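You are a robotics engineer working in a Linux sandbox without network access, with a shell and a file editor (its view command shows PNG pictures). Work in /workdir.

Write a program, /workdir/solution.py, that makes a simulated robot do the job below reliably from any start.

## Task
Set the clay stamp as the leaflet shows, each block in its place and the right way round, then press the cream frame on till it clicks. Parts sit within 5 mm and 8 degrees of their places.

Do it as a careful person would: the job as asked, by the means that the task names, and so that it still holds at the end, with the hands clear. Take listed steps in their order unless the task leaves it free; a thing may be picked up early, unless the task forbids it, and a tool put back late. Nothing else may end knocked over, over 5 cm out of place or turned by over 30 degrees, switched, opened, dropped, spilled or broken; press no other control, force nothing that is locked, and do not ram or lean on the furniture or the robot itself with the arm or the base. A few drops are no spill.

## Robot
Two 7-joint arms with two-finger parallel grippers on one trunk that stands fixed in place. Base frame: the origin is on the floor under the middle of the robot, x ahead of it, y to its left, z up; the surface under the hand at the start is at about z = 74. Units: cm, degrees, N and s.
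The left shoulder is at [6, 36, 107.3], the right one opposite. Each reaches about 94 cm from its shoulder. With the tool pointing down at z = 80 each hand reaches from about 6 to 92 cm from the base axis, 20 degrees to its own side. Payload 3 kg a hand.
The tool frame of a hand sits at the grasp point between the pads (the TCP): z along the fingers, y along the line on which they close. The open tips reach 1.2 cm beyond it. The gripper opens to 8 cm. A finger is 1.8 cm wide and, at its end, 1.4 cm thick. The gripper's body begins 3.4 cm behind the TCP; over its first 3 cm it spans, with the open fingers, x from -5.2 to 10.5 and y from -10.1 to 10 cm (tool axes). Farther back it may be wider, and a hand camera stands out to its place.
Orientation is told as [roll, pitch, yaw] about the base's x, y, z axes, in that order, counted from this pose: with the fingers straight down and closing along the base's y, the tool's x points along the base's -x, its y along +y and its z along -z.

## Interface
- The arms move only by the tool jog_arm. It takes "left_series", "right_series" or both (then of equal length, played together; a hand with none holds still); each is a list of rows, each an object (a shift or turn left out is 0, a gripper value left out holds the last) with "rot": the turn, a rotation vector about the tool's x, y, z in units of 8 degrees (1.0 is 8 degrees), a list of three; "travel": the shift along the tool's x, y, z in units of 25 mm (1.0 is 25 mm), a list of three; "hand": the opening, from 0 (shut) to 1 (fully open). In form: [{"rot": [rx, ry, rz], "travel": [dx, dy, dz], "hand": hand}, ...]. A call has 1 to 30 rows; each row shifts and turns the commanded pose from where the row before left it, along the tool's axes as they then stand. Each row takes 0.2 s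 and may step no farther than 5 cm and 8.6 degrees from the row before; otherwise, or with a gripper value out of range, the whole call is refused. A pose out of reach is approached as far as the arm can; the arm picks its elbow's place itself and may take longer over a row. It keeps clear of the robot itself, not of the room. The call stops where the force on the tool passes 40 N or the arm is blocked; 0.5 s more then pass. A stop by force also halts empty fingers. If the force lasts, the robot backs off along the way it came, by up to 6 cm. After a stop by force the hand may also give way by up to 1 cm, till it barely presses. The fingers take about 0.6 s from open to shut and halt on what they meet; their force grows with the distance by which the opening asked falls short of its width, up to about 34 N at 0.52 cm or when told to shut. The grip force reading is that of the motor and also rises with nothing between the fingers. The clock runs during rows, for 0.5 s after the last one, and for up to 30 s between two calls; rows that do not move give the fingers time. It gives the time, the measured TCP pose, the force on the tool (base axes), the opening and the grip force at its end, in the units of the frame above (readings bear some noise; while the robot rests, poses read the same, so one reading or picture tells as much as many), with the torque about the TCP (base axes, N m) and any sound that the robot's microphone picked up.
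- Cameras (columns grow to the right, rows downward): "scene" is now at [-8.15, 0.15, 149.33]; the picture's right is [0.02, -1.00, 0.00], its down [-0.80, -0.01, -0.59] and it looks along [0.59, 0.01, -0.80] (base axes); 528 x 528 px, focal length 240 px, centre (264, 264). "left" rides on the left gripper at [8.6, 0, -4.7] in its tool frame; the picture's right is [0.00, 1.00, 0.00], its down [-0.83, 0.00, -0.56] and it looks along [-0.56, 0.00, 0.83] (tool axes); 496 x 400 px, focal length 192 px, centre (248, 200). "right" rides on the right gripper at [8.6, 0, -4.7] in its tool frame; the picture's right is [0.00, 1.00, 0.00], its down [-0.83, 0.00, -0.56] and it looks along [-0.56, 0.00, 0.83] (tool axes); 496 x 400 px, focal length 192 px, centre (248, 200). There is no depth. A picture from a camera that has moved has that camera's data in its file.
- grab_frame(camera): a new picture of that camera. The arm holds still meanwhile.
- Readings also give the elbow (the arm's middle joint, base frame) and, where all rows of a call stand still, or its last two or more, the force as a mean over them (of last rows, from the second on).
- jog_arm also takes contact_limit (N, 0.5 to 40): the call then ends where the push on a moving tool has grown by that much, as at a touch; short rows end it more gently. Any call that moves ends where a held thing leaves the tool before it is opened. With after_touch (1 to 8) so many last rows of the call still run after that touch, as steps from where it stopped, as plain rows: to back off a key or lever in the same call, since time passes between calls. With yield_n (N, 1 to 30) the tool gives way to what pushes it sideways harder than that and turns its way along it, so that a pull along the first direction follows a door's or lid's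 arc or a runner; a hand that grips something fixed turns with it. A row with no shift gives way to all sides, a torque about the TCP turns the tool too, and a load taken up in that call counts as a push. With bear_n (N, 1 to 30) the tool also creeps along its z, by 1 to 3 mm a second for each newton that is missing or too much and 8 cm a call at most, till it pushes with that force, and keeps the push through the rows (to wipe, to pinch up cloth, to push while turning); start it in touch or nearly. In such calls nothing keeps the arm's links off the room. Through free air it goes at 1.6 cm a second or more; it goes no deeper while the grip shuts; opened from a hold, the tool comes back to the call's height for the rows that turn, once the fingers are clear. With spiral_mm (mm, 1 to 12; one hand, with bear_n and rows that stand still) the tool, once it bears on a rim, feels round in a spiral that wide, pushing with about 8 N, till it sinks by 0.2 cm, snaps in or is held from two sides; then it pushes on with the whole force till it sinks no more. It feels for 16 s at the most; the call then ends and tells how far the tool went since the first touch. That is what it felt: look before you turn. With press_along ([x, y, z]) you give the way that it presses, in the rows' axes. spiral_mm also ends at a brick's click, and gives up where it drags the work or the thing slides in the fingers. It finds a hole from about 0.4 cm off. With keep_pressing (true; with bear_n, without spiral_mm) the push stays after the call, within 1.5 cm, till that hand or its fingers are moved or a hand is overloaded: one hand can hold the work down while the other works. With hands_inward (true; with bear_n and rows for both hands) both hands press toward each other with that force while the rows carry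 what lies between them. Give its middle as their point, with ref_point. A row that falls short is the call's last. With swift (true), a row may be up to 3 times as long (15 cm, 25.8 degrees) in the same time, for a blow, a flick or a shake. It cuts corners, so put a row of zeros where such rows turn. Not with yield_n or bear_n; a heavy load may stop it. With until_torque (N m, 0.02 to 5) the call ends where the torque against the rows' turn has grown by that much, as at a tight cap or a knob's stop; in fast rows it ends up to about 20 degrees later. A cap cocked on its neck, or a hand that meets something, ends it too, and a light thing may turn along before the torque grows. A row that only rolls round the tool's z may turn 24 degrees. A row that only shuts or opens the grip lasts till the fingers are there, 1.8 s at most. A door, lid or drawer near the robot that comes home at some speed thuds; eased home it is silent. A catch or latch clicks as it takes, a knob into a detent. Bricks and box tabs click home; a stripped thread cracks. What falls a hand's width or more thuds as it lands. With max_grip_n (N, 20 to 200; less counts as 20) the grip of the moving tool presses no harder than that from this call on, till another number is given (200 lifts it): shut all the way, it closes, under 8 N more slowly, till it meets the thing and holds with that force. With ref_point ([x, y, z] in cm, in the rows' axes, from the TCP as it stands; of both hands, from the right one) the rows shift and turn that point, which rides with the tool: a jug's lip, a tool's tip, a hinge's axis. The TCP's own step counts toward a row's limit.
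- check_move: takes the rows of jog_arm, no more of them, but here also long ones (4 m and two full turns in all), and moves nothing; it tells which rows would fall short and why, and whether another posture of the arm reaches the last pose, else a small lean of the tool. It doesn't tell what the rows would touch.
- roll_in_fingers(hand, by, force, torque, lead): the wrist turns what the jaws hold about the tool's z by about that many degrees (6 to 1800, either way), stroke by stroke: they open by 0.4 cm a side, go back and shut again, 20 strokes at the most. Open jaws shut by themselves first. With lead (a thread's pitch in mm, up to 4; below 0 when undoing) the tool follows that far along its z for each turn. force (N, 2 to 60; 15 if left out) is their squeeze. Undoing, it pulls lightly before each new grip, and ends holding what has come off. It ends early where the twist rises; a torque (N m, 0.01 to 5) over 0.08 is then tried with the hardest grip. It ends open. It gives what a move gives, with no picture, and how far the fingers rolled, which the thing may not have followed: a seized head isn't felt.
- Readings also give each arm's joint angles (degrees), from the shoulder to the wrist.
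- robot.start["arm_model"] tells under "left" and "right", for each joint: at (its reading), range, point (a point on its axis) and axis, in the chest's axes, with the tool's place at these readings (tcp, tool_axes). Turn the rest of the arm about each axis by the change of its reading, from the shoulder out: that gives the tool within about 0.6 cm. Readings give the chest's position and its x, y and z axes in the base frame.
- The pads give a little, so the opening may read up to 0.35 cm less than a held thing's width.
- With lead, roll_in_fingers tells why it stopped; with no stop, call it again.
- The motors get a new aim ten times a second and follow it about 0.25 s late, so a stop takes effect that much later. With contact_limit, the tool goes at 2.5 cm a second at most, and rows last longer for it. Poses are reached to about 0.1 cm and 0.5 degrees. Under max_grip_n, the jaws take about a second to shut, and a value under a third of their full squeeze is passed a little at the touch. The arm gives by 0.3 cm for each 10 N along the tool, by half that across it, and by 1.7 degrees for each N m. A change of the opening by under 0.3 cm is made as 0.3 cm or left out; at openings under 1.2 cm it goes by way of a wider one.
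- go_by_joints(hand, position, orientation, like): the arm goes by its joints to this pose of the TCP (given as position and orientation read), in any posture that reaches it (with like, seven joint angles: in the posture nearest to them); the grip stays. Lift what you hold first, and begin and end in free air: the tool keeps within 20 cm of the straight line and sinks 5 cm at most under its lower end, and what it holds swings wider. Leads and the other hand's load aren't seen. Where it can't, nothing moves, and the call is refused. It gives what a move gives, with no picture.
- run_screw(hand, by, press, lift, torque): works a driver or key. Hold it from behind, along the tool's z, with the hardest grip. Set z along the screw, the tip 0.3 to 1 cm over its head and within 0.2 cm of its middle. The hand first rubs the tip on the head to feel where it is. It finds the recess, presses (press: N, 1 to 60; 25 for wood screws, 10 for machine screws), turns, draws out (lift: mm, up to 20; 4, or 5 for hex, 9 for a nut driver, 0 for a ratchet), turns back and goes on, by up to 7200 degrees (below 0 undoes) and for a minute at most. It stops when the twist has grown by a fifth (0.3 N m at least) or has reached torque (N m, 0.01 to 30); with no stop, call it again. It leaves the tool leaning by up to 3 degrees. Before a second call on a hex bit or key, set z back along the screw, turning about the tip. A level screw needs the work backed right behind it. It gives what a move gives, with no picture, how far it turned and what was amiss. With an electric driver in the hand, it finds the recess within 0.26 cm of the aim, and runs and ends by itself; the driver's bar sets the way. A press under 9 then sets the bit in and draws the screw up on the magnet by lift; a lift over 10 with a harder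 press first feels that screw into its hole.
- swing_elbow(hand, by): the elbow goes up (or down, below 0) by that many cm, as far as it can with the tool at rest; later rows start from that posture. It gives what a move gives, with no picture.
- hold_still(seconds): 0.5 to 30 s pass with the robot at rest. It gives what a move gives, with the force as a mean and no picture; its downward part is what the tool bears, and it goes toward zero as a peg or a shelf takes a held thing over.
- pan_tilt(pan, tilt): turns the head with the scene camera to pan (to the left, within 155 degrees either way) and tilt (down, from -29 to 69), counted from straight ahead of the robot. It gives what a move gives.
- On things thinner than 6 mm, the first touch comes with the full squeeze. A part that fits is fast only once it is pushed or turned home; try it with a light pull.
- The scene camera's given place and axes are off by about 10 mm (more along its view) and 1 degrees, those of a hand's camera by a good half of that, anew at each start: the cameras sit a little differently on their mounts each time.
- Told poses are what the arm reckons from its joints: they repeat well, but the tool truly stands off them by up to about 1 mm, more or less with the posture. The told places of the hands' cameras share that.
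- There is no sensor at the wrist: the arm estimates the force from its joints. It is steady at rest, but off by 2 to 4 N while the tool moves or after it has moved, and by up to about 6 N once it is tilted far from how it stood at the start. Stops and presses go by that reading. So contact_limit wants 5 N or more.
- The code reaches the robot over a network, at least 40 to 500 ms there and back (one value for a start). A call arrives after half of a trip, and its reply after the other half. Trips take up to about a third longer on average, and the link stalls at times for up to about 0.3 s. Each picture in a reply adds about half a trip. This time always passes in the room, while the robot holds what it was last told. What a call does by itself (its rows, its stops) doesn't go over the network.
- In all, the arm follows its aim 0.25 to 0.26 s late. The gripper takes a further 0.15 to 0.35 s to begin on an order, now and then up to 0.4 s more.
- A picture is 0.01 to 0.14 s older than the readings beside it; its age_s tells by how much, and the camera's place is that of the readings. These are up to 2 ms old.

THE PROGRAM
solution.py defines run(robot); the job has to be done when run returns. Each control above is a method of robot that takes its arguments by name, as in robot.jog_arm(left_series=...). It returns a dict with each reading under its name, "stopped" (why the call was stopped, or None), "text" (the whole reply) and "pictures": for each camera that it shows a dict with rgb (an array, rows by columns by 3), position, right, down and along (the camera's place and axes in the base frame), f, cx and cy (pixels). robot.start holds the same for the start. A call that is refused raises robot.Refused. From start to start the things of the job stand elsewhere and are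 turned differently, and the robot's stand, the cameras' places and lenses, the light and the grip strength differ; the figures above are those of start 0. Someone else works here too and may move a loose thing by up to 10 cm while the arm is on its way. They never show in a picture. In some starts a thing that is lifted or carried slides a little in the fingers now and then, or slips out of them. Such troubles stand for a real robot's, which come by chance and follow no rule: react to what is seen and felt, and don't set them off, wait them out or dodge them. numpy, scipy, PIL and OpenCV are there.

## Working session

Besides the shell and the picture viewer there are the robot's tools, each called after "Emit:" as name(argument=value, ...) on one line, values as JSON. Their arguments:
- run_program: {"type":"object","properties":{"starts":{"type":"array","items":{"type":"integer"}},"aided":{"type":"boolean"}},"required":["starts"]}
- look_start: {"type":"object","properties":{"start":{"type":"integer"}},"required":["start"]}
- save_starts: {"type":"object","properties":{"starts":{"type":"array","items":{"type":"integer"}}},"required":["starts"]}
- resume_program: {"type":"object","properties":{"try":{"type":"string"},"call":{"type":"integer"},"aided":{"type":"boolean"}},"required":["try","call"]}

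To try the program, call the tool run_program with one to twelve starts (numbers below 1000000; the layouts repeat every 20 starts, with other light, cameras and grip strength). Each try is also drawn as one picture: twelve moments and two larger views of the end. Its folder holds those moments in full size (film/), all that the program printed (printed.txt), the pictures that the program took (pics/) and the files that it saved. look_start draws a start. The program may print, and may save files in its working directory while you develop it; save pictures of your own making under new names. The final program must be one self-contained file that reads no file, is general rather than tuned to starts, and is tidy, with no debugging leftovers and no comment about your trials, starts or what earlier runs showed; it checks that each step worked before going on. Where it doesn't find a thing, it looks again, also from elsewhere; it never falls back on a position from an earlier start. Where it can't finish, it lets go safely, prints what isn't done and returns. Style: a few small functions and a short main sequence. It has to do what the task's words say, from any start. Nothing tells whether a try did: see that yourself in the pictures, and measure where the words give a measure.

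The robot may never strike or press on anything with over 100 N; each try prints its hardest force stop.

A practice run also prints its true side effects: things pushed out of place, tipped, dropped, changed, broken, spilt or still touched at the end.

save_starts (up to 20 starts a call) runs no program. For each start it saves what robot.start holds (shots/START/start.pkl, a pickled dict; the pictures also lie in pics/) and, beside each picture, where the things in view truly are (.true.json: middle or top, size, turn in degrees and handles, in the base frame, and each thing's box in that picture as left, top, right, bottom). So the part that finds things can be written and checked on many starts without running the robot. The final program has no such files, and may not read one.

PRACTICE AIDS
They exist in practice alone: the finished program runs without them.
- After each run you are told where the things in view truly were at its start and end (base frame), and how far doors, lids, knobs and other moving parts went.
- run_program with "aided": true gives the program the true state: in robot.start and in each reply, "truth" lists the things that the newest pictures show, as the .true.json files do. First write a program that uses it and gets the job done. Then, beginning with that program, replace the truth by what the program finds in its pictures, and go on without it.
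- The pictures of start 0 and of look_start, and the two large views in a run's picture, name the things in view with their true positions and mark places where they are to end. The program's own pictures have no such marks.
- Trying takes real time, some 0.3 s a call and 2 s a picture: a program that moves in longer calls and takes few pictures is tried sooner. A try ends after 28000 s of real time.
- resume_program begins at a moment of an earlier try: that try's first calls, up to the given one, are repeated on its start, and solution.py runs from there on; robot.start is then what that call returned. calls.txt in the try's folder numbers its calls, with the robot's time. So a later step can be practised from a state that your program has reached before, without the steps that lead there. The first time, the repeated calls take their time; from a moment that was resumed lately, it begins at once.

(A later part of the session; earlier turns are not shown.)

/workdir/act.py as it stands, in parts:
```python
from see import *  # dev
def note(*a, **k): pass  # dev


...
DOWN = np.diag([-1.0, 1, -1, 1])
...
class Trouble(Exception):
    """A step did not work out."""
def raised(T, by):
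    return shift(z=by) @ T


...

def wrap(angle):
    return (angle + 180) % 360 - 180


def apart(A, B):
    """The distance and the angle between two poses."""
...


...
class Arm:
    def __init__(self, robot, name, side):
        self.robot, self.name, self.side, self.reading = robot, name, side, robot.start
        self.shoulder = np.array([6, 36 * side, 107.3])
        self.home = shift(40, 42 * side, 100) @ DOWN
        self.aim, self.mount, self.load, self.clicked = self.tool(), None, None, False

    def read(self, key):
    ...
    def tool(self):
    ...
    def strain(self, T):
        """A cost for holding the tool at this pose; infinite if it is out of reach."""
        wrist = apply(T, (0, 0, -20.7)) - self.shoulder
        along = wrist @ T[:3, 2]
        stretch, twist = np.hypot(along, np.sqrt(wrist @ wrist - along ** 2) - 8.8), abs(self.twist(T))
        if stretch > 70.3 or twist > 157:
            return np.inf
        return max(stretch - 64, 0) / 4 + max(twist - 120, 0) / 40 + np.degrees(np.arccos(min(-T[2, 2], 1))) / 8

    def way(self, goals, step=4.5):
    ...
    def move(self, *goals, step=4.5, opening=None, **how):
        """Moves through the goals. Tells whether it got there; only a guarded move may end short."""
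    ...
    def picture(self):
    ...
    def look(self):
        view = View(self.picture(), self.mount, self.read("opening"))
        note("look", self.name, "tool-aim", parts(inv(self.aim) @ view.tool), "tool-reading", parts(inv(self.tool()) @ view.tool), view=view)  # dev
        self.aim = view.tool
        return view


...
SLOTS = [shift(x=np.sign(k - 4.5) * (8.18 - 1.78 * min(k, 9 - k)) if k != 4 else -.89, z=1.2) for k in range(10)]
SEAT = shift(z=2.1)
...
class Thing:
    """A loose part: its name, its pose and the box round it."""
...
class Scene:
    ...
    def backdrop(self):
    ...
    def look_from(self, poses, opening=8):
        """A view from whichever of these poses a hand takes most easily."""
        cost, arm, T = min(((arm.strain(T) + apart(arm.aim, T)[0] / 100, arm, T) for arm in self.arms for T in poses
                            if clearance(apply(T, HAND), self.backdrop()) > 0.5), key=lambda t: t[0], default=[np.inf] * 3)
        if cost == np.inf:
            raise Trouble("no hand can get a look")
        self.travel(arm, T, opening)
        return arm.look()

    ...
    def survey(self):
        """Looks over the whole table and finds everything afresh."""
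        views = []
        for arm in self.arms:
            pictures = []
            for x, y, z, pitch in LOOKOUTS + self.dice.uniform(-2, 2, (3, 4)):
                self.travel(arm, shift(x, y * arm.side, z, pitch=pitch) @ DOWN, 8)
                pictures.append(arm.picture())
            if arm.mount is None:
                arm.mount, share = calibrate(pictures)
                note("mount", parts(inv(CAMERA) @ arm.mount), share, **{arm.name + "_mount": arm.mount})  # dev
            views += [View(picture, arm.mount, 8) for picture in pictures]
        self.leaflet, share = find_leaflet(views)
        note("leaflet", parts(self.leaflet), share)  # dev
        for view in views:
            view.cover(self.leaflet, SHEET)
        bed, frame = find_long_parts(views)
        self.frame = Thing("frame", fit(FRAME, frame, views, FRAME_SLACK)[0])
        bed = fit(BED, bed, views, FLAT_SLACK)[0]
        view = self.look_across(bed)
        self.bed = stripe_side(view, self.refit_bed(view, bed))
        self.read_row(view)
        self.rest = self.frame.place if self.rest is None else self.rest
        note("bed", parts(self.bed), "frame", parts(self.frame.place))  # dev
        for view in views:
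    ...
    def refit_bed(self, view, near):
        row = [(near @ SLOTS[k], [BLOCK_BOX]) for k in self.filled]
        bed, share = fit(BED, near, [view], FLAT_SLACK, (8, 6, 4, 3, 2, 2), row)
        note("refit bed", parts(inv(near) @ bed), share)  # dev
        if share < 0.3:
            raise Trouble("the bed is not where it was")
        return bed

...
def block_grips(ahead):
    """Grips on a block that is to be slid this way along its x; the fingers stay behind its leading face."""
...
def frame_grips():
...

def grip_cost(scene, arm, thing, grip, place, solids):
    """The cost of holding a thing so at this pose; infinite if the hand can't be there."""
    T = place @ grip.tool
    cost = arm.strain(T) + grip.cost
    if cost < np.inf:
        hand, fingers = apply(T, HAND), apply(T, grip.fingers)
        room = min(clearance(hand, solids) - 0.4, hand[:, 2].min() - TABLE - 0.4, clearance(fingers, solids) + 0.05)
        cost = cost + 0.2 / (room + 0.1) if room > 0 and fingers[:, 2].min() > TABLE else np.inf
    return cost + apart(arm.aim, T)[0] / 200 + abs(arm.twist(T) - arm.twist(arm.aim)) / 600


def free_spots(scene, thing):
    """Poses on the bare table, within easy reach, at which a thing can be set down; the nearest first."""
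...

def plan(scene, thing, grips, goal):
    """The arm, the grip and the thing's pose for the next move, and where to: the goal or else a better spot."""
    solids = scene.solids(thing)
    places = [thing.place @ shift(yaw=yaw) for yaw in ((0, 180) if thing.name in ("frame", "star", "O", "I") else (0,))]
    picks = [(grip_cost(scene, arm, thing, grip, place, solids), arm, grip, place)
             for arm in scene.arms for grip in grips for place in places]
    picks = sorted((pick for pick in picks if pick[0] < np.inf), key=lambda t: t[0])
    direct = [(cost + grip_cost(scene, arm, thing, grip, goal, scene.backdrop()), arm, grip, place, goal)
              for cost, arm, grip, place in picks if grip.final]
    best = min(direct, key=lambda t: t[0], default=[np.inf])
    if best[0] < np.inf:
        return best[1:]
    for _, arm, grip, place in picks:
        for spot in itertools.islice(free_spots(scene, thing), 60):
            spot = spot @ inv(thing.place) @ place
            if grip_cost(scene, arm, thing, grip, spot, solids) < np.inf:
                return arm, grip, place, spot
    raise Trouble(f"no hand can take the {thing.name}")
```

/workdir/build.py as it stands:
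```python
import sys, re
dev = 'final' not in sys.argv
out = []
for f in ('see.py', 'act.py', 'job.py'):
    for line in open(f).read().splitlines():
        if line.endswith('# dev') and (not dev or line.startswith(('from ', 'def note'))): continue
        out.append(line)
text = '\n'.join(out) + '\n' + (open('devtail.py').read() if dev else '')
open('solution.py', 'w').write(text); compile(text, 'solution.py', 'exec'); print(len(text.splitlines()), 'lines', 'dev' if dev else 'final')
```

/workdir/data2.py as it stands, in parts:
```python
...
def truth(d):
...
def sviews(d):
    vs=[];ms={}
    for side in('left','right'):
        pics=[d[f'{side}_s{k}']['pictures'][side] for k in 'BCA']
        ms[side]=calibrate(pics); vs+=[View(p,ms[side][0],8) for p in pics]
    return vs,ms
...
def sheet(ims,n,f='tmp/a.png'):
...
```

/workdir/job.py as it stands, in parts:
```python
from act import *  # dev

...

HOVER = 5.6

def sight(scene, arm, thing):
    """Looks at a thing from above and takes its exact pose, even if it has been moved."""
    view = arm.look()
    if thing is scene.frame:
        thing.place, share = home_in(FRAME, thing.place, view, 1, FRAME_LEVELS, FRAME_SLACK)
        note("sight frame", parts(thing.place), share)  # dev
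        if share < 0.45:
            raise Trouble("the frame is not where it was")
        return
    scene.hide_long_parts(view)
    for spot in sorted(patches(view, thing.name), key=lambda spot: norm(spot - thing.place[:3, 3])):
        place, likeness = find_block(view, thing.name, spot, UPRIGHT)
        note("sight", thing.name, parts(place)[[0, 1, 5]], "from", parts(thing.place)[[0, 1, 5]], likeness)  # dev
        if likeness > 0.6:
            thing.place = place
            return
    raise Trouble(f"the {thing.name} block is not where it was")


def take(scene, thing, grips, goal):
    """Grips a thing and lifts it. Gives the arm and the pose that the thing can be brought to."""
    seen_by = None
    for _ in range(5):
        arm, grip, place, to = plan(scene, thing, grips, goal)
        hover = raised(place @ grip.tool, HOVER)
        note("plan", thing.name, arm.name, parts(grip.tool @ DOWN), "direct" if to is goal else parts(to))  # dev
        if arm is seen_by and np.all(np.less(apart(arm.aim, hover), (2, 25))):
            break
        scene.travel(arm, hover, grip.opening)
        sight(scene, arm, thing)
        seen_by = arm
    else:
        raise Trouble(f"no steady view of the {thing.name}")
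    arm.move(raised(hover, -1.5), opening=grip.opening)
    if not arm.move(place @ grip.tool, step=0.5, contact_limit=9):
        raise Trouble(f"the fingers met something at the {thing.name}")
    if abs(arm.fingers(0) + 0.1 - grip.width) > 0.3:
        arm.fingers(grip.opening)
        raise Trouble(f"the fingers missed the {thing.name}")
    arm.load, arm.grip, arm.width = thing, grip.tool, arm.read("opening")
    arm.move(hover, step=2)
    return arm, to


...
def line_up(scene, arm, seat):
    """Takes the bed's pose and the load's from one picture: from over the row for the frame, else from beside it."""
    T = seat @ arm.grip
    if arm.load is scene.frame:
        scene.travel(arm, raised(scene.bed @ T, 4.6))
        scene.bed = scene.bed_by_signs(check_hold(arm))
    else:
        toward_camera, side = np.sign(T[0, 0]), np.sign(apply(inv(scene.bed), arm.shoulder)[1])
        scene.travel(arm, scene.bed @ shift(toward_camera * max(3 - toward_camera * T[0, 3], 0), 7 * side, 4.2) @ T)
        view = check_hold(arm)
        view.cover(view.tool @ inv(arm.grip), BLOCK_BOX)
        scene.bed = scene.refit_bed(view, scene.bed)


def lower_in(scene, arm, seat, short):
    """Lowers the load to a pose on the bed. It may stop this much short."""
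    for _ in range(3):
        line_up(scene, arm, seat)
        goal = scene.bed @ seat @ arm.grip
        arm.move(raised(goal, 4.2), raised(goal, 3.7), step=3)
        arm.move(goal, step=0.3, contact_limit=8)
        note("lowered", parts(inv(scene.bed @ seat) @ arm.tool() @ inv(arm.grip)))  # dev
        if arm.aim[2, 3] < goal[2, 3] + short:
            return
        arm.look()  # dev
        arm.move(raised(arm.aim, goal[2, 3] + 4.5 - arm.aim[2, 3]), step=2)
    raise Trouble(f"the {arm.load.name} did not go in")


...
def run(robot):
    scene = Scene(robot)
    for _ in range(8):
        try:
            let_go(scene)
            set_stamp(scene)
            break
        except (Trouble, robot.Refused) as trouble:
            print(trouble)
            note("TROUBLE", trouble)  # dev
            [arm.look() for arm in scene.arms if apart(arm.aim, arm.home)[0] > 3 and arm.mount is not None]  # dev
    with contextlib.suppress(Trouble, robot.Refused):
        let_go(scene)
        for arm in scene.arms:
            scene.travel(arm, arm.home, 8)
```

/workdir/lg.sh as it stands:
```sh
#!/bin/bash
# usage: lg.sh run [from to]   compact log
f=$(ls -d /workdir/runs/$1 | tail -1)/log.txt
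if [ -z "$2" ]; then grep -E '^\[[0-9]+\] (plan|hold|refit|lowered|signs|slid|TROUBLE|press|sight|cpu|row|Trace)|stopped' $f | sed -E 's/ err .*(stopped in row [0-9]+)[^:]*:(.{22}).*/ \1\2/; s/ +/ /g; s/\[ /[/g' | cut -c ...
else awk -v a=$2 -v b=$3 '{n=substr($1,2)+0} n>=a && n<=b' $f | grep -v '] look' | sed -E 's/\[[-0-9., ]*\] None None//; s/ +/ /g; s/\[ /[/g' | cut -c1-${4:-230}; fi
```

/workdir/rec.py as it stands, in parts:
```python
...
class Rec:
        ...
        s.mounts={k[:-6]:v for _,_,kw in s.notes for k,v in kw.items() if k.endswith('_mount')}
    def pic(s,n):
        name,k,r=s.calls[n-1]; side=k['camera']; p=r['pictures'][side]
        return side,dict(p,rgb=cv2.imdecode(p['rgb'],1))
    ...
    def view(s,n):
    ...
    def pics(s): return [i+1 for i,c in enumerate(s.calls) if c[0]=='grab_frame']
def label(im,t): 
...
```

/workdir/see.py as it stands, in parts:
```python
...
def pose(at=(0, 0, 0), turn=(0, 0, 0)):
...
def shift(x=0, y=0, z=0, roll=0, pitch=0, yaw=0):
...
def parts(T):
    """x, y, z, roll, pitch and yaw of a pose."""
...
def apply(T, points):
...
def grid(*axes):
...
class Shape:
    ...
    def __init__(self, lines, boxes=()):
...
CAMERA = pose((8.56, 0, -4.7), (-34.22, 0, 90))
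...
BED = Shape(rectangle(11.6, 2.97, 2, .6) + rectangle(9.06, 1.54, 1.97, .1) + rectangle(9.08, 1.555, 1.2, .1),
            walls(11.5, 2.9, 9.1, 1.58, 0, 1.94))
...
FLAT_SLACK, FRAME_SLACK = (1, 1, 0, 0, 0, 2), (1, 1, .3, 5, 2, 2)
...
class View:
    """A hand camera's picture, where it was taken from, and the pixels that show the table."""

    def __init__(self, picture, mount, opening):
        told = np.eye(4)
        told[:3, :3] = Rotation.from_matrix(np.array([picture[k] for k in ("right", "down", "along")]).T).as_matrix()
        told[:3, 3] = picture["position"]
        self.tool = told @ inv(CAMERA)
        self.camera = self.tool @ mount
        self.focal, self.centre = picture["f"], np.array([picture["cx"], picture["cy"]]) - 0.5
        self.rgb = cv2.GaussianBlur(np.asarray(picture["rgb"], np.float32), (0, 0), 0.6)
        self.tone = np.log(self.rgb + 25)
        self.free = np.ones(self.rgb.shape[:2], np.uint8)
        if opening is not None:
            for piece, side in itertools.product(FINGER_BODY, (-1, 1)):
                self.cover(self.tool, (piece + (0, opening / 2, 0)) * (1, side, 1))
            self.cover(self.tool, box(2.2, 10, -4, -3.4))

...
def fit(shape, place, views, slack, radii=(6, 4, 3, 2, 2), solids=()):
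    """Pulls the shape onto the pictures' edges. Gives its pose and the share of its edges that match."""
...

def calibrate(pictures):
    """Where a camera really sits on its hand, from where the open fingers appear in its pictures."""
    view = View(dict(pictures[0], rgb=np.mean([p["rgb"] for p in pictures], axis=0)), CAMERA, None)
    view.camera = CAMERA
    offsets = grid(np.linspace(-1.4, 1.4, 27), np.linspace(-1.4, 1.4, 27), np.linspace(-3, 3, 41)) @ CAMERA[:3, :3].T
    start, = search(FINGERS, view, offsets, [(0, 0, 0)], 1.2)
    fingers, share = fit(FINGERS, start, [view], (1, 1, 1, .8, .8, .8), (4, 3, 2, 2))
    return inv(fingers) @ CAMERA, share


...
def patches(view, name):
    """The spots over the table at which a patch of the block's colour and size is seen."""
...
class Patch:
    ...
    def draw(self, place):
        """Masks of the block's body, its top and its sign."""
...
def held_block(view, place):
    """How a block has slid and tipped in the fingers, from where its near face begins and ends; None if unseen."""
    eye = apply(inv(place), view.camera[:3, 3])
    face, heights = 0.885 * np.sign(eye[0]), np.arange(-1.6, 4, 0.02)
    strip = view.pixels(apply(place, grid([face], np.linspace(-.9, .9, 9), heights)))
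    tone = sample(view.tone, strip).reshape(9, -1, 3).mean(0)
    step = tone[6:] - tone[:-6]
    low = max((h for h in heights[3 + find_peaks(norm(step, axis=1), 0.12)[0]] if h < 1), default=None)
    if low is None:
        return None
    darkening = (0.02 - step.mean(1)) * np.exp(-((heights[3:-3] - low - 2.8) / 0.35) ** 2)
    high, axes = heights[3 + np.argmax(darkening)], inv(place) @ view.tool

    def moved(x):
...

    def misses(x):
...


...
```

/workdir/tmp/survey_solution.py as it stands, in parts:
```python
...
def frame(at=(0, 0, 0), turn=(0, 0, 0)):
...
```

View /workdir/tmp/a.png

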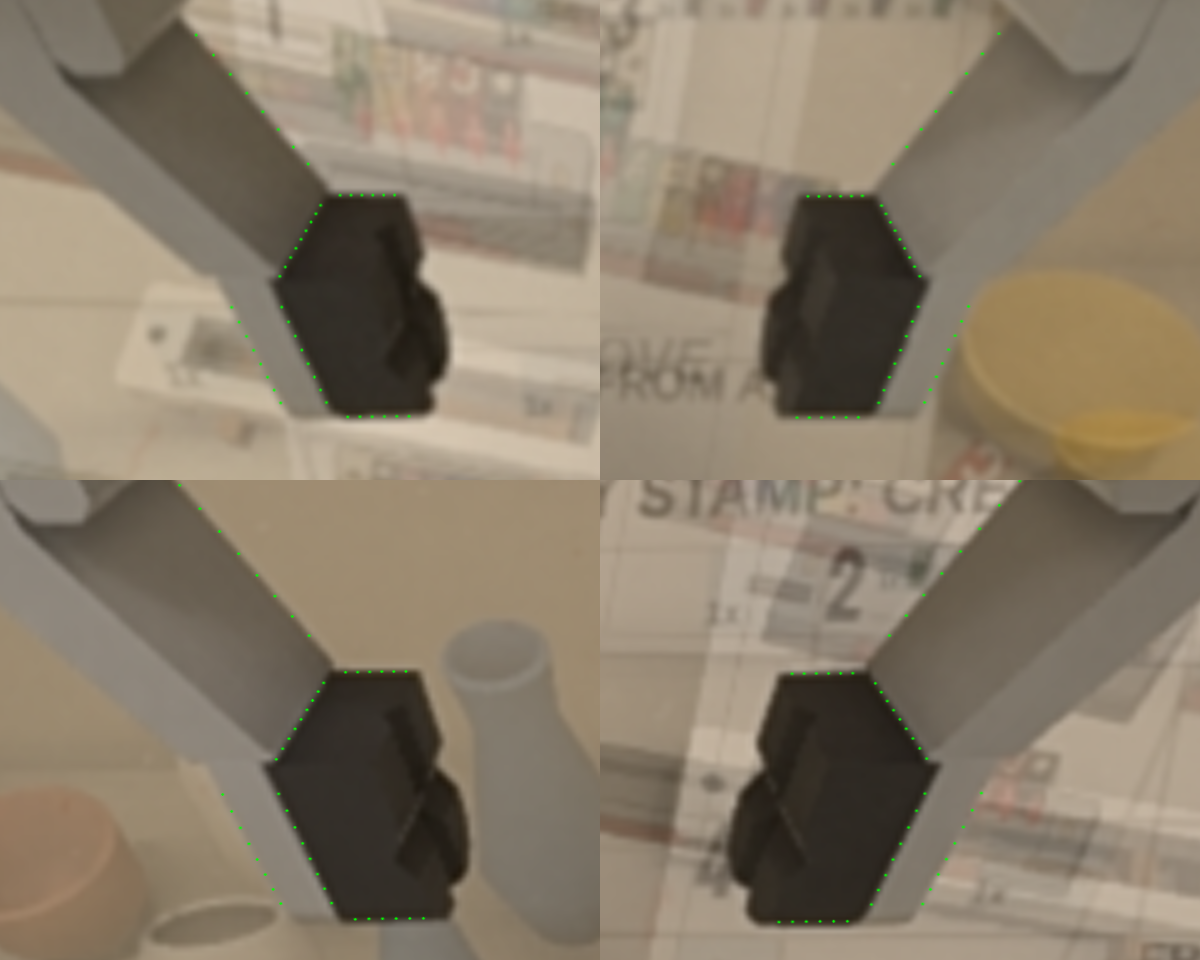

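```bash
cd /workdir && for s in 23 26 29 34; do for a in left right; do grep "look $a" runs/012_start$s/log.txt | head -3 | sed -E 's/ +/ /g; s/\[ /[/g' | cut -c1-150; done; done; python - <<'E'
from rec import *
r=Rec('012_start34')
for n in (9,10,15,16):
    c=r.calls[n-1]; print(n,c[0],c[2].get('right_position'),c[2].get('right_orientation'),c[2].get('chest position'),c[2].get('chest axes'),c[2].get('right_opening'), {k:v for k,v in c[2]['pictures'].get('right',{}).items() if k!='rgb'})
print(r.start['chest position'])
for n in (63,65):
    v=r.view(n); print(n,r.pic(n)[0])
E
```

```text
[19] look left tool-aim [0.08 -0.2 -0. -0.1 0.05 -0.26] tool-reading [0.05 -0.11 0.02 -0. 0.05 0.06]
[21] look left tool-aim [0.01 0.05 0.02 -0.19 0.12 0.55] tool-reading [0.01 -0.1 -0.01 -0.09 0.02 -0. ]
[27] look left tool-aim [-0.01 -0.07 0.1 -0.14 0.03 -0.17] tool-reading [0.03 -0.09 -0.05 -0.04 0.03 -0.02]
[16] look right tool-aim [0.06 0.01 0.04 -0.23 -0.15 -0.1 ] tool-reading [0.02 0.02 -0. -0.03 -0.05 0.09]
[54] look right tool-aim [-0.01 -0. -0.02 0.06 0.32 0.08] tool-reading [0.03 0.05 0.02 -0.04 -0.08 0.02]
[74] look right tool-aim [-0. 0.04 -0.05 -0.23 0.03 0.01] tool-reading [0.06 0.05 -0.01 -0.03 -0.07 0.05]
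[19] look left tool-aim [-0.24 0.06 0.25 0.06 0.01 0.02] tool-reading [-0.25 0.01 0.18 -0.04 0.11 -0.06]
[25] look left tool-aim [-0.01 0.11 -0.01 0.08 0.13 0.17] tool-reading [-0.26 0. 0.26 0.08 0.03 0.12]
[16] look right tool-aim [-0.02 -0.04 0.04 0.09 -0.02 0.08] tool-reading [-0.02 -0. 0.02 0.09 0.08 0.51]
[33] look right tool-aim [0. -0.03 -0.07 0.06 0.08 -0.08] tool-reading [-0. 0.03 0.01 0.06 -0.02 0.04]
[35] look right tool-aim [0.03 -0.01 -0.07 -0.2 -0.14 -0.09] tool-reading [0.07 -0.04 0.02 -0.1 0.06 -0.08]
[20] look left tool-aim [0.1 -0.01 -0.03 -0.25 0.18 -0.03] tool-reading [0.1 0.03 -0. -0.05 -0.12 0.06]
[21] look left tool-aim [-0.03 0.01 -0.05 0.01 -0.1 -0.03] tool-reading [0.07 0.05 -0.06 -0.03 -0.22 0.03]
[40] look left tool-aim [0.03 -0.02 0.06 0.02 0.09 -0.2 ] tool-reading [0.09 0.04 -0.05 0.02 -0.21 0.1 ]
[17] look right tool-aim [0.15 -0.07 0.16 -0.01 -0.2 0.19] tool-reading [0.17 -0.01 0.2 -0.21 -0. 0.12]
[37] look right tool-aim [0.04 0.09 -0.01 -0.13 0.26 -0.37] tool-reading [0.18 0.02 0.15 -0.23 -0.04 0.06]
[58] look right tool-aim [-0.03 -0.05 0. 0.04 -0.38 0.41] tool-reading [0.15 0.02 0.15 -0.16 0.02 0.04]
[19] look left tool-aim [-0.11 0.07 -0.01 0.11 -0.12 -0.2 ] tool-reading [-0.07 0.06 -0.01 0.01 -0.12 0.01]
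[25] look left tool-aim [0.13 -0.07 0.06 -0.08 0.23 0.19] tool-reading [-0. 0.07 -0.02 0.02 0.03 -0.03]
[28] look left tool-aim [-0.04 0.11 -0.06 -0.03 0.06 0.01] tool-reading [-0.04 0.11 -0.06 -0.03 0.06 0.01]
[16] look right tool-aim [-0.19 -0.15 0.44 -0.12 0.19 -0.16] tool-reading [-0.26 -0.04 0.42 -0.12 -0.01 0.11]
[61] look right tool-aim [0.04 0.22 0.04 -0.03 0.01 0.05] tool-reading [-0.14 0.02 0.37 -0.03 0.01 -0.17]
[63] look right tool-aim [-0.21 -0.23 0.03 0.14 0.09 -0.11] tool-reading [-0.21 -0.05 0.45 -0.16 0.09 -0.18]
9 jog_arm [51.36, -20.26, 103.92] [0.1, 23.7, -0.1] [-0.01, -0.02, 107.31] [[1.0, 0.0, 0.0], [0.0, 1.0, 0.0], [0.0, 0.0, 1.0]] 8.0 {}
10 grab_frame None None None None None {'position': array([ 45.51, -20.31, 111.17]), 'right': array([0., 1., 0.]), 'down': array([ 0.98, -0.  ,  0.18]), 'along': array([ 0.18,  0.  , -0.98]), 'f': 191.7, 'cx': 248.0, 'cy': 200.0, 'age_s': 0.054}
15 jog_arm [47.66, -7.41, 83.98] [0.0, 0.2, 38.8] [-0.03, -0.03, 107.31] [[1.0, 0.0, 0.0002], [0.0, 1.0, 0.0001], [-0.0002, -0.0001, 1.0]] 8.0 {}
16 grab_frame None None None None None {'position': array([ 41.22, -12.63,  88.29]), 'right': array([-0.63,  0.78,  0.  ]), 'down': array([0.65, 0.52, 0.56]), 'along': array([ 0.44,  0.35, -0.83]), 'f': 191.7, 'cx': 248.0, 'cy': 200.0, 'age_s': 0.048}
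[-0.01, -0.02, 107.31]
63 right
65 right
```

```bash
cd /workdir && cat > w3.py <<'E'
from rec import *
import json,os
def told(p):
    T=np.eye(4); T[:3,:3]=Rotation.from_matrix(np.array([p[k] for k in("right","down","along")]).T).as_matrix(); T[:3,3]=p['position']; return T
for run in ('012_start23','012_start26','012_start29','012_start34','010_start13','010_start0'):
    r=Rec(run)
    for side in('left','right'):
        D=[]
        for n in r.pics():
            s,p=r.pic(n); c=r.calls[n-2]
            if s==side and c[0]=='jog_arm': D.append(parts(inv(pose(c[2][side+'_position'],c[2][side+'_orientation'])@DOWN)@told(p)@inv(CAMERA)))
        D=np.array(D); print(run,side,len(D),'med',np.median(D,0),'sd',D.std(0),'first3',D[:3].mean(0)-np.median(D,0))
print(r.calls[r.pics()[0]-1][2].keys(), r.calls[r.pics()[0]-1][2]['text'])
for s in range(0,20,3):
    d=pickle.load(open(f'shots/{s}/start.pkl','rb'))
    print(s,*[parts(inv(pose(d[side+'_position'],d[side+'_orientation'])@DOWN)@told(d['pictures'][side])@inv(CAMERA)) for side in('left','right')])
E
python w3.py
```

```text
012_start23 left 46 med [-0.01 -0.1  -0.05 -0.07  0.04  0.01] sd [0.04 0.06 0.03 0.07 0.06 0.06] first3 [-0.03 -0.01 -0.02  0.01  0.05 -0.  ]
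012_start23 right 46 med [ 0.05  0.02  0.02 -0.07  0.01 -0.  ] sd [0.03 0.03 0.03 0.06 0.08 0.05] first3 [ 0.03 -0.04 -0.02  0.01  0.04  0.01]
012_start26 left 26 med [-0.18 -0.1   0.24 -0.05 -0.01  0.06] sd [0.03 0.03 0.04 0.07 0.06 0.05] first3 [-0.02  0.02 -0.02 -0.02 -0.07 -0.02]
012_start26 right 77 med [ 0.01  0.01  0.01  0.   -0.04  0.07] sd [0.04 0.03 0.03 0.12 0.08 0.11] first3 [-0.    0.01  0.   -0.16 -0.   -0.08]
012_start29 left 32 med [ 0.09  0.05 -0.04 -0.08  0.08  0.06] sd [0.04 0.03 0.06 0.07 0.14 0.06] first3 [ 0.01 -0.03 -0.01  0.03 -0.07  0.06]
012_start29 right 32 med [ 0.15  0.02  0.12 -0.14 -0.    0.04] sd [0.03 0.03 0.04 0.06 0.06 0.04] first3 [-0.01  0.01 -0.03  0.04 -0.   -0.01]
012_start34 left 33 med [-0.07  0.03 -0.06 -0.01  0.03 -0.01] sd [0.03 0.04 0.04 0.05 0.1  0.05] first3 [-0.    0.01  0.01 -0.01 -0.06  0.02]
012_start34 right 42 med [-0.25 -0.03  0.41 -0.09 -0.   -0.01] sd [0.03 0.03 0.03 0.08 0.08 0.1 ] first3 [-0.02 -0.01  0.02  0.08 -0.1   0.01]
010_start13 left 52 med [ 0.08  0.   -0.05  0.02  0.01  0.08] sd [0.07 0.06 0.04 0.05 0.08 0.06] first3 [-0.03  0.1   0.01 -0.03 -0.11 -0.04]
010_start13 right 64 med [ 0.01 -0.04  0.02 -0.    0.    0.08] sd [0.04 0.04 0.03 0.05 0.05 0.07] first3 [-0.07  0.02 -0.02  0.03 -0.05  0.01]
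010_start0 left 41 med [-0.05 -0.01 -0.06  0.05  0.01  0.  ] sd [0.08 0.03 0.03 0.07 0.06 0.05] first3 [-0.02 -0.01  0.   -0.01 -0.   -0.  ]
010_start0 right 45 med [ 0.02 -0.03  0.01  0.03  0.05 -0.  ] sd [0.02 0.04 0.02 0.05 0.05 0.04] first3 [-0.    0.   -0.    0.04  0.   -0.03]
dict_keys(['stopped', 'text', 'taken', 'pictures']) taken
0 [-0.07  0.03 -0.04  0.06  0.05 -0.02] [ 0.05 -0.07  0.03  0.07 -0.   -0.02]
3 [-0.05  0.05 -0.07  0.03 -0.01  0.02] [-0.   -0.03  0.02  0.02 -0.01  0.  ]
6 [ 0.05 -0.08 -0.05  0.04 -0.   -0.04] [ 0.03  0.    0.02  0.04 -0.04 -0.06]
9 [-0.07  0.02 -0.06 -0.   -0.02 -0.01] [ 0.03 -0.05 -0.01 -0.03 -0.02  0.03]
12 [-0.07 -0.05 -0.06 -0.01  0.    0.01] [ 0.06 -0.01 -0.01 -0.03 -0.    0.01]
15 [-0.04  0.07 -0.04 -0.05  0.1  -0.03] [-0.01 -0.04  0.04 -0.01  0.1  -0.02]
18 [ 0.08 -0.05 -0.06 -0.07 -0.08  0.06] [-0.36  0.07  0.59 -0.09 -0.05  0.08]
```

```bash
cd /workdir && ./lg.sh 012_start23 | grep -v -E '^\[[0-9]+\] (plan|move|sight)' | sed -E 's/ 0\. 0\. 0\./ /; s/refit bed/rb/' | cut -c1-110 | paste -sd' ' | fold -w 4000; grep signs runs/012_start23/log.txt
```

```text
[16] rb [-0.16 0.11  -0.26] 0.69 [27] hold star [0.03 0. 0.03 -0. -0.76 -0. ] 1 [27] rb [-0.16 0.19  0.4 ] 0.75 [29] lowered [-0.06 -0.03 1.52 0.3 0.34 -0.05] [33] TROUBLE the star has shifted in the fingers [54] rb [-0.23 0.16  -0.22] 0.68 [58] TROUBLE the star block is not where it was [74] rb [-0.32 0.16  -0.31] 0.65 [74] row star 0.46 0.43 0.10 -0.35 False [77] TROUBLE the star block is not where it was [94] rb [-0.23 0.15  -0.21] 0.71 [97] TROUBLE the star block is not where it was [114] rb [-0.22 0.13  -0.42] 0.71 [114] row star 0.48 0.45 0.30 -0.35 False [118] TROUBLE the star block is not where it was [135] rb [-0.26 0.18  -0.16] 0.64 [138] TROUBLE the star block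 is not where it was [155] rb [-0.27 0.14  -0.23] 0.70 [155] row star 0.45 0.43 0.10 -0.30 False [158] TROUBLE the star block is not where it was [178] rb [-0.21 0.13  -0.28] 0.64 [178] row star 0.49 0.46 0.25 -0.40 False [187] hold star [-0.01 0. 0.24 0. 0.28 -0. ] 1 [187] rb [-0.31 0.22  0.31] 0.73 [189] lowered [-0.03 -0.11 0.08 0.1 0.08 -0.29] [190] slid 9 [0.23 -0.12 0.19 0.1 0.18 -0.19] [201] hold C [-0.02 -0. -0.38 -0. 0.49 0. ] 1 [201] rb [0.07 -0.14  -0.7 ] 0.72 [203] lowered [-0.03 0.12 0.04 0.2 0.09 -0.09] [204] slid 8 [0.29 0.13 0.18 0.3 0.09 -0.09] [216] hold R [0.01 -0. 0.06 0. -0.23 0. ] 1 [216] rb [0.05 0.2  1.06] 0.78 [218] lowered [-0.03 -0.13 0.04 0. 0.27 0.05] [219] slid 7 [0.1 -0.2 0.18 0. 0.27 -0.05] [231] hold E [0.06 0. -0.03 -0. -1.31 0. ] 1 [231] rb [0.06 -0.17  -0.17] 0.74 [233] lowered [-0.08 -0. 0.18 -0.4 0.29 0.13] [234] slid 6 [-0.11 0.01 0.36 -0.4 0.39 0.13] [248] hold A [0.02 0. 0.05 -0. -0.5 -0. ] 1 [248] rb [-0.07 0.18  0.24] 0.81 [250] lowered [-0.05 -0.09 0.06 0.1 -0.1 0.09] [251] slid 5 [0.14 -0.09 0.18 0.1 0. 0.09] [262] hold star [-0.02 0. 0.01 0. 0.53 -0. ] 1 [262] rb [0.06 -0.19  -0.22] 0.69 [264] lowered [-0.05 0.12 0.02 0. 0.03 0.1 ] [265] slid 0 [0.08 0.13 0.16 -0. -0.17 0. ] [277] hold O [0.03 0. 0.15 0. -0.57 0. ] 1 [277] rb [0.11 0.32  0.04] 0.80 [279] lowered [0.04 -0.16 -0.06 0.2 -0.27 -0.04] [280] slid 1 [-0.05 -0.14 0.12 0.2 -0.37 -0.24] [291] hold V [0.04 0. -0.05 -0. -0.82 -0. ] 1 [291] rb [-0.09 -0.34  0.05] 0.64 [293] lowered [-0.22 0.11 0.15 0.4 0.38 -0.29] [294] slid 2 [-0.08 0.11 0.16 0.3 0.18 -0.29] [305] hold I [-0.06 0. 0.01 -0. 1.29 -0. ] 1 [305] rb [0.05 0.34  -0.14] 0.80 [307] lowered [-0.09 -0.18 0.28 -0.2 0.49 0.15] [308] slid 3 [0.07 -0.19 0.42 -0.1 0.49 0.15] [319] hold T [0.01 0. 0.09 -0. -0.28 -0. ] 1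 [319] rb [-0.05 -0.27  -0.36] 0.56 [321] lowered [-0.07 0. 0.14 0.1 0.12 0.21] [325] rb [0.15 -0.02  -0.12] 0.73 [325] row star 0.87 0.88 -0.10 -0.05 True [325] row O 0.71 0.71 -0.10 0.00 True [325] row V 0.88 0.36 -0.10 -0.05 True [325] row I 0.84 0.84 -0.15 0.05 True [325] row T 0.77 0.69 -0.20 0.00 True [325] row A 0.82 0.39 -0.10 -0.05 True [325] row E 0.76 0.39 -0.10 0.15 True [325] row R 0.69 0.66 -0.10 -0.10 True [325] row C 0.76 0.51 -0.05 -0.05 True [325] row star 0.82 0.83 -0.05 -0.05 True [333] hold frame [0.04 0.01 -0. -0.02 0.41 0.12] 0.56 [333] signs [[0.76, 0.83, 0.84, 0.88, 0.82, 0.82, 0.81, 0.85, 0.89], [-0.25, -0.25, -0.25, -0.2, -0.3, -0.1, - [333] refit by signs -0.10 0.04 -0.13 [335] lowered [-0.21 -0.01 0.68 -0.12 0.21 -0.03] [336] press True [-0.24 0.04 0.02 0.28 0.51 -0.03] [340] press seen [0.05 -0.01 0.07 -0.19 -0. 0.08] 0.75 [342] cpu 87.38
[333] signs [[0.76, 0.83, 0.84, 0.88, 0.82, 0.82, 0.81, 0.85, 0.89], [-0.25, -0.25, -0.25, -0.2, -0.3, -0.1, -0.1, -0.1, -0.1], [0.0, 0.05, 0.0, 0.1, 0.1, 0.05, 0.0, 0.05, 0.0]]
[333] refit by signs -0.10 0.04 -0.13
```

```bash
cd /workdir && ./lg.sh 012_start23 22 38 170; python -c "
from rec import *
r=Rec('012_start23'); print(r.pics()[:16])
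sheet([label(draw(r.view(n),k=2)[100:560,246:746],n) for n in r.pics() if 26<n<35],4)
"
```

```text
[22] move left [72.57 10.21 80.4 0. 0. 35.88] err [-0.07 0.12 -0.1 0.3 -0.4 -0.32] F [-2.2, -0.6, -0.4] 3.54 
[23] move left [72.57 10.21 76.3 0. 0. 35.88] err [-0.03 0.11 0.05 0.3 -0.4 -0.22] F [-1.0, 0.5, -1.3] 3.54 
[24] fingers 2.34 32.20 
[25] move left [72.57 10.21 81.9 0. 0. 35.88] err [-0.05 0.14 0.07 0.3 -0.3 -0.22] F [-0.9, 1.4, -0.6] 2.34 
[26] move left [51.36 -1.26 81.85 0. 0. 18.45] err [-0.03 0.02 0.15 -0.1 0. -0.15] F [-0.8, -0.2, -2.4] 2.34 
[27] hold star [0.03 0. 0.03 -0. -0.76 -0. ] 1
[27] refit bed [-0.16 0.19 0. 0. 0. 0.4 ] 0.75
[28] move left [53.81 -8.08 81.33 0. -0.76 18.84] err [0.01 0.12 -0.04 0.3 -0.34 0.14] F [-0.9, -0.3, -1.7] 2.34 
[29] move left [53.81 -8.08 77.63 0. -0.76 18.84] err [-0.07 0.04 -1.52 0.3 -0.34 0.04] F [-1.9, 1.1, -0.9] 2.28 [40.3, 40.4, 2.5, 103.8, -4.3, 35.1, 64.4] stopped in row
[29] lowered [-0.06 -0.03 1.52 0.3 0.34 -0.05]
[31] move left [53.87 -8.12 82.13 -0.24 -1.06 18.75] err [-0.01 0.17 0.13 0.06 -0.04 -0.05] F [-1.3, -1.4, 1.0] 2.28 
[32] move left [51.55 -1.45 81.83 -0. -0.76 18.84] err [-0.02 0.11 0.05 0.3 0.06 -0.36] F [-0.5, 0.2, 0.2] 2.28 
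[33] TROUBLE the star has shifted in the fingers
[35] move left [51.58 -1.42 82.5 -0.16 -0.67 19.25] err [0.02 0.12 0.06 0.14 -0.03 -0.05] F [-1.3, 0.5, -0.1] 2.28 
[36] move left [69.83 11.88 81.88 0. -0.76 -144.12] err [-0. -0.05 0.04 -0. -0.04 -0.22] F [-0.5, -0.8, -2.4] 2.28 
[37] move left [69.83 11.88 76.33 0. -0.76 -144.12] err [-0.01 -0.02 -1.61 0.01 -0.14 0.38] F [-1.4, -0.2, -1.1] 2.28 [-3.9, 51.8, 28.4, 92.0, -31.0, 44.8, -106.6] stoppe
[38] fingers 3.39 0.00 
[3, 5, 7, 10, 12, 14, 16, 19, 21, 27, 30, 33, 34, 41, 43, 45]
```

View /workdir/tmp/a.png

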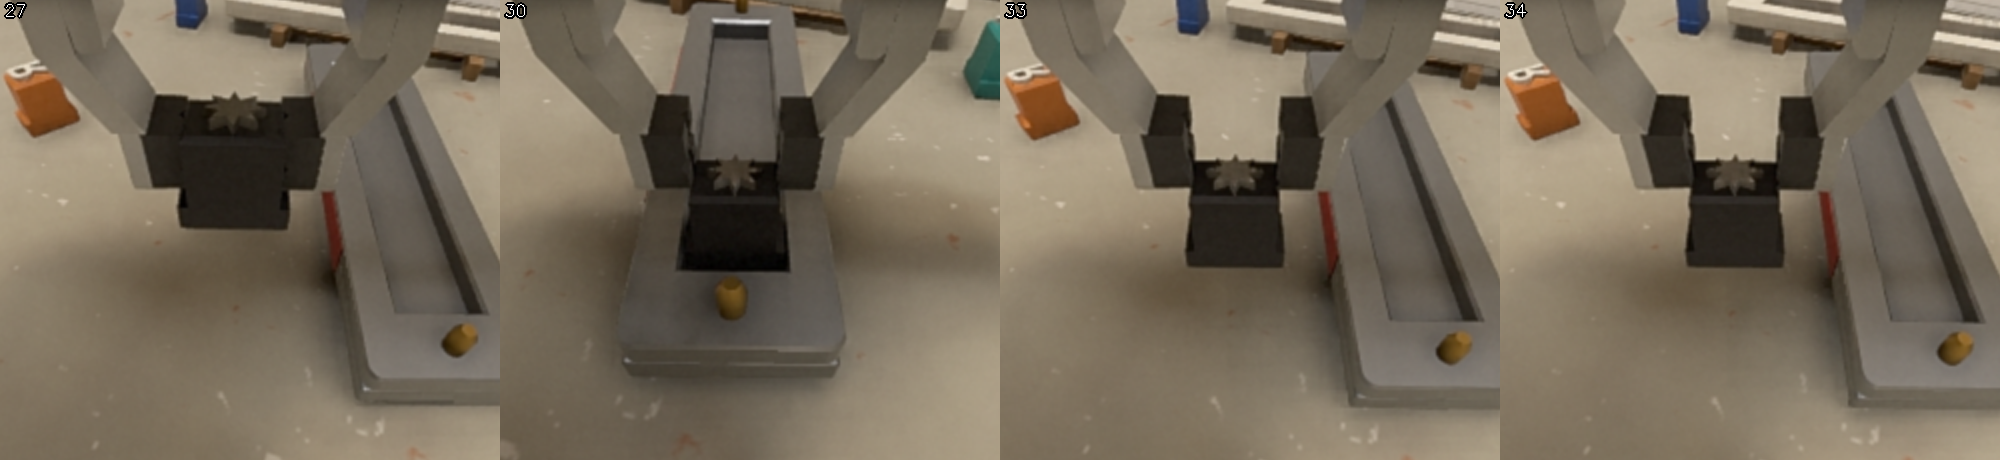

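```bash
cd /workdir && python - <<'E'
def sub(f,*pairs):
    s=open(f).read()
    for a,b in pairs:
        assert s.count(a)==1,(f,a,s.count(a))
        s=s.replace(a,b)
    open(f,'w').write(s)
open('ed.py','w').write('''def sub(f,*pairs):
    s=open(f).read()
    for a,b in pairs:
        assert s.count(a)==1,(f,a,s.count(a))
        s=s.replace(a,b)
    open(f,'w').write(s)
def between(f,a,b,new):
    s=open(f).read(); i=s.index(a); j=s.index(b,i) if b else len(s)
    open(f,'w').write(s[:i]+new+s[j:])
''')
sub('see.py',
('''    def __init__(self, picture, mount, opening):
''','''    def __init__(self, picture, mounts, opening):
'''),
('''        self.tool = told @ inv(CAMERA)
        self.camera = self.tool @ mount
''','''        self.tool = told @ inv(mounts[0])
        self.camera = self.tool @ mounts[1]
'''),
('''def calibrate(pictures):
    """Where a camera really sits on its hand, from where the open fingers appear in its pictures."""
    view = View(dict(pictures[0], rgb=np.mean([p["rgb"] for p in pictures], axis=0)), CAMERA, None)
''','''def calibrate(pictures, tools):
    """Where a camera is told to sit on its hand, and where it really does, going by the open fingers in its pictures."""
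    told = CAMERA.copy()
    told[:3, 3] = np.mean([apply(inv(tool), picture["position"]) for picture, tool in zip(pictures, tools)], axis=0)
    view = View(dict(pictures[0], rgb=np.mean([p["rgb"] for p in pictures], axis=0)), (told, told), None)
'''),
('''    return inv(fingers) @ CAMERA, share
''','''    return (told, inv(fingers) @ CAMERA), share
'''),
('np.arange(-1.6, 4, 0.02)','np.arange(-2.6, 4, 0.02)'),
)
sub('act.py',
('self.aim, self.mount, self.load','self.aim, self.mounts, self.load'),
('View(self.picture(), self.mount,','View(self.picture(), self.mounts,'),
('''            pictures = []
''','''            pictures, tools = [], []
'''),
('''                pictures.append(arm.picture())
            if arm.mount is None:
                arm.mount, share = calibrate(pictures)
                note("mount", parts(inv(CAMERA) @ arm.mount), share, **{arm.name + "_mount": arm.mount})  # dev
            views += [View(picture, arm.mount, 8) for picture in pictures]
''','''                pictures.append(arm.picture())
                tools.append(arm.tool())
            if arm.mounts is None:
                mounts, share = calibrate(pictures, tools)
                note("mount", *[parts(inv(CAMERA) @ m) for m in mounts], share, **{arm.name + "_mount": mounts})  # dev
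                if share < 0.5:
                    raise Trouble(f"the {arm.name} camera does not show its fingers clearly")
                arm.mounts = mounts
            views += [View(picture, arm.mounts, 8) for picture in pictures]
'''),
('''        bed, share = fit(BED, near, [view], FLAT_SLACK, (8, 6, 4, 3, 2, 2), row)
''','''        bed, share = max((fit(BED, near @ shift(x, y), [view], FLAT_SLACK, solids=row)
                          for x, y in grid((-.5, 0, .5), (-.5, 0, .5))), key=lambda t: t[1])
'''),
('if share < 0.3:','if share < 0.38:'),
)
s=open('act.py').read(); i=s.index('def plan(')
open('act.py','w').write(s[:i]+'''def plan(scene, thing, grips, goal):
    """The arm, the grip and the thing's pose for the next move, and where to: the goal or else a better spot."""
    solids, holds = scene.solids(thing), list(itertools.product(scene.arms, grips))
    halves = [shift(yaw=yaw) for yaw in ((0, 180) if thing.name in ("frame", "star", "O", "I") else (0,))]
    picks = [(grip_cost(arm, grip, thing.place @ half, solids), arm, grip, half) for arm, grip in holds for half in halves]
    picks = sorted((pick for pick in picks if pick[0] < np.inf), key=lambda t: t[0])
    puts = {(arm, grip): grip_cost(arm, grip, goal, scene.backdrop()) for arm, grip in holds if grip.final}
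    cost, arm, grip, half = min(((cost + puts.get((arm, grip), np.inf), arm, grip, half) for cost, arm, grip, half in picks),
                                key=lambda t: t[0], default=[np.inf] * 4)
    if cost < np.inf:
        return arm, grip, thing.place @ half, goal
    easiest = sorted((hold for hold in puts if puts[hold] < np.inf), key=puts.get)[:4]
    handy = (spot for spot in free_spots(scene, thing)
             if any(arm.strain(spot @ half @ grip.tool) < grip.lean + 0.6 for arm, grip in easiest for half in halves))
    spots = list(itertools.islice(handy, 150))
    for (_, arm, grip, half), spot in itertools.product(picks, spots):
        if grip_cost(arm, grip, spot @ half, solids) < np.inf:
            return arm, grip, thing.place @ half, spot @ half
    raise Trouble(f"no hand can take the {thing.name}")
''')
sub('act.py',
('def grip_cost(scene, arm, thing, grip, place, solids):','def grip_cost(arm, grip, place, solids):'),
(''' / 40 + np.degrees(np.arccos(min(-T[2, 2], 1))) / 8
''',''' / 40
'''),
('< grip.lean + 0.6','< 0.6'),
('''    cost = arm.strain(T) + grip.cost
''','''    cost = arm.strain(T) + lean(T) / 8 + grip.cost
'''),
('''def wrap(''','''def lean(T):
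    return np.degrees(np.arccos(min(abs(T[2, 2]), 1)))


def wrap('''),
('min(((arm.strain(T) + apart(arm.aim, T)[0] / 100, arm, T) for arm in self.arms for T in poses\n                            if',
 'min(((arm.strain(T) + lean(T) / 8 + apart(arm.aim, T)[0] / 100, arm, T)\n                            for arm in self.arms for T in poses if'),
)
sub('job.py',
('HOVER = 5.6','HOVER = 6.2'),
('''    for spot in sorted(patches(view, thing.name), key=lambda spot: norm(spot - thing.place[:3, 3])):
''','''    was = apply(thing.place, (0, 0, 1.5))
    for spot in [was, *(spot for spot in patches(view, thing.name) if norm(spot - was) < 13)]:
'''),
('7 * side, 4.2) @ T','7 * side, 4.8) @ T'),
('arm.move(raised(goal, 4.2), raised(goal, 3.7), step=3)','arm.move(raised(goal, 4.8), step=3)'),
('goal[2, 3] + 4.5 - arm.aim','goal[2, 3] + 4.8 - arm.aim'),
('arm.move(raised(hover, -1.5), opening','arm.move(raised(hover, -2), opening'),
('arm.mount is not None','arm.mounts is not None'),
)
sub('rec.py',('''    def pic(s,n):''','''        for side,m in s.mounts.items():
            if not isinstance(m,tuple):
                T=CAMERA.copy(); T[:3,3]=np.median([apply(inv(pose(c[2][side+'_position'],c[2][side+'_orientation'])@DOWN),s.calls[n-1][2]['pictures'][side]['position']) for n in s.pics() for c in [s.calls[n-2]] if s.calls[n-1][1]['camera']==side and c[0]=='jog_arm'],0); s.mounts[side]=(T,m)
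    def pic(s,n):'''))
sub('data2.py',("ms[side]=calibrate(pics);","ms[side]=calibrate(pics,[pose(d[f'{side}_s{k}'][side+'_position'],d[f'{side}_s{k}'][side+'_orientation'])@DOWN if side+'_position' in d[f'{side}_s{k}'] else View(d[f'{side}_s{k}']['pictures'][side],(CAMERA,CAMERA),None).tool for k in 'BCA']);"),('from see import *','from act import *'))
E
cat v3.py; python build.py
```

```text
from data2 import *
from act import *
import act
class R: start=pickle.load(open('shots/0/start.pkl','rb'))
for s in range(20):
    d=survey(s); th=truth(d); g=lambda n:[t for t in th if n in t['name']][0]
    P=lambda t,z=74:shift(*t['centre'][:2],z,yaw=t['yaw'])
    sc=Scene(R); sc.leaflet=P(g('stamp leaf'))@shift(y=-9.65); sc.bed=P(g('bed')); t=g('keeper'); sc.frame=Thing('frame',P(t,t['centre'][2]-.6))
    sc.blocks=[Thing('A',P(t)) for t in th if 'block' in t['name']]
    line=''; t0=time.time()
    for b in sc.blocks:
        o=set()
        for k,fl in ((9,0),(0,180)):
            b.place=b.place@shift(yaw=fl); goal=sc.bed@SLOTS[k]
            try:
                arm,grip,place,to=plan(sc,b,list(block_grips(1)),goal); tilt=round(np.degrees(np.arccos(-grip.tool[2,2])))
                if to is not goal: o.add(f'R{tilt}')
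                elif tilt: o.add(f'D{tilt}')
            except Trouble: o.add('X')
        if o: line+=f' {b.place[:2,3].round()}{o}'
    sc.blocks=[]; sc.filled=set(range(10)); goal=sc.bed@shift(z=2)
    try:
        arm,grip,place,to=plan(sc,sc.frame,list(frame_grips()),goal); line+=f' | frame {"D" if to is goal else "R"} {parts(grip.tool@DOWN)[[0,1,4,5]].round(1)} {arm.strain(place@grip.tool):.1f}'
    except Trouble: line+=' | frame X'
    print(s,line,'%.1f'%(time.time()-t0))
1013 lines dev
```

```bash
cd /workdir && cat > w4.py <<'E'
from data2 import *
from act import *
class R: start=pickle.load(open('shots/0/start.pkl','rb'))
def chain(sc,b,grips,goal):
    o=''; p0=b.place
    for i in range(4):
        try: arm,grip,place,to=plan(sc,b,grips,goal)
        except Trouble: o+='X'; break
        o+=('D' if to is goal else 'R')+(str(round(lean(grip.tool))) if lean(grip.tool)>1 else '')
        if to is goal: break
        b.place=to
    b.place=p0; return o
for s in range(20):
    d=survey(s); th=truth(d); g=lambda n:[t for t in th if n in t['name']][0]
    P=lambda t,z=74:shift(*t['centre'][:2],z,yaw=t['yaw'])
    sc=Scene(R); sc.leaflet=P(g('stamp leaf'))@shift(y=-9.65); sc.bed=P(g('bed')); t=g('keeper'); sc.frame=Thing('frame',P(t,t['centre'][2]-.6)); sc.rest=sc.frame.place
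    sc.blocks=[Thing('A',P(t)) for t in th if 'block' in t['name']]
    line=''; t0=time.time()
    for b in sc.blocks:
        o=set()
        for k,fl in ((9,0),(0,180)):
            b.place=b.place@shift(yaw=fl); o.add(chain(sc,b,list(block_grips(1)),sc.bed@SLOTS[k]))
        if o-{'D'}: line+=' '+'/'.join(o-{'D'})
    sc.blocks=[]; sc.filled=set(range(10))
    print(s,line,'| frame',chain(sc,sc.frame,list(frame_grips()),sc.bed@SEAT),'%.1f'%(time.time()-t0))
E
python w4.py
```

```text
0  R15D | frame D 0.8
1  D15 R42D RD | frame D 1.0
2  | frame D 0.6
3  | frame D 0.4
4  RD/D15 | frame D 0.7
5  RD RD RD RD | frame D 1.5
6  RD RD RD RD | frame D 1.3
7  | frame RD 0.7
8  | frame D25 0.4
9  RD | frame D 0.7
10  RD RD RD | frame D12 1.1
11  RD | frame D 0.8
12  D15 | frame R12D 0.7
13  | frame D 0.6
14  | frame D 0.5
15  | frame D 0.5
16  | frame R12D 0.8
17  RD RD RD | frame D 1.2
18  D15 D15 | frame D 0.4
19  RD | frame D 0.8
```

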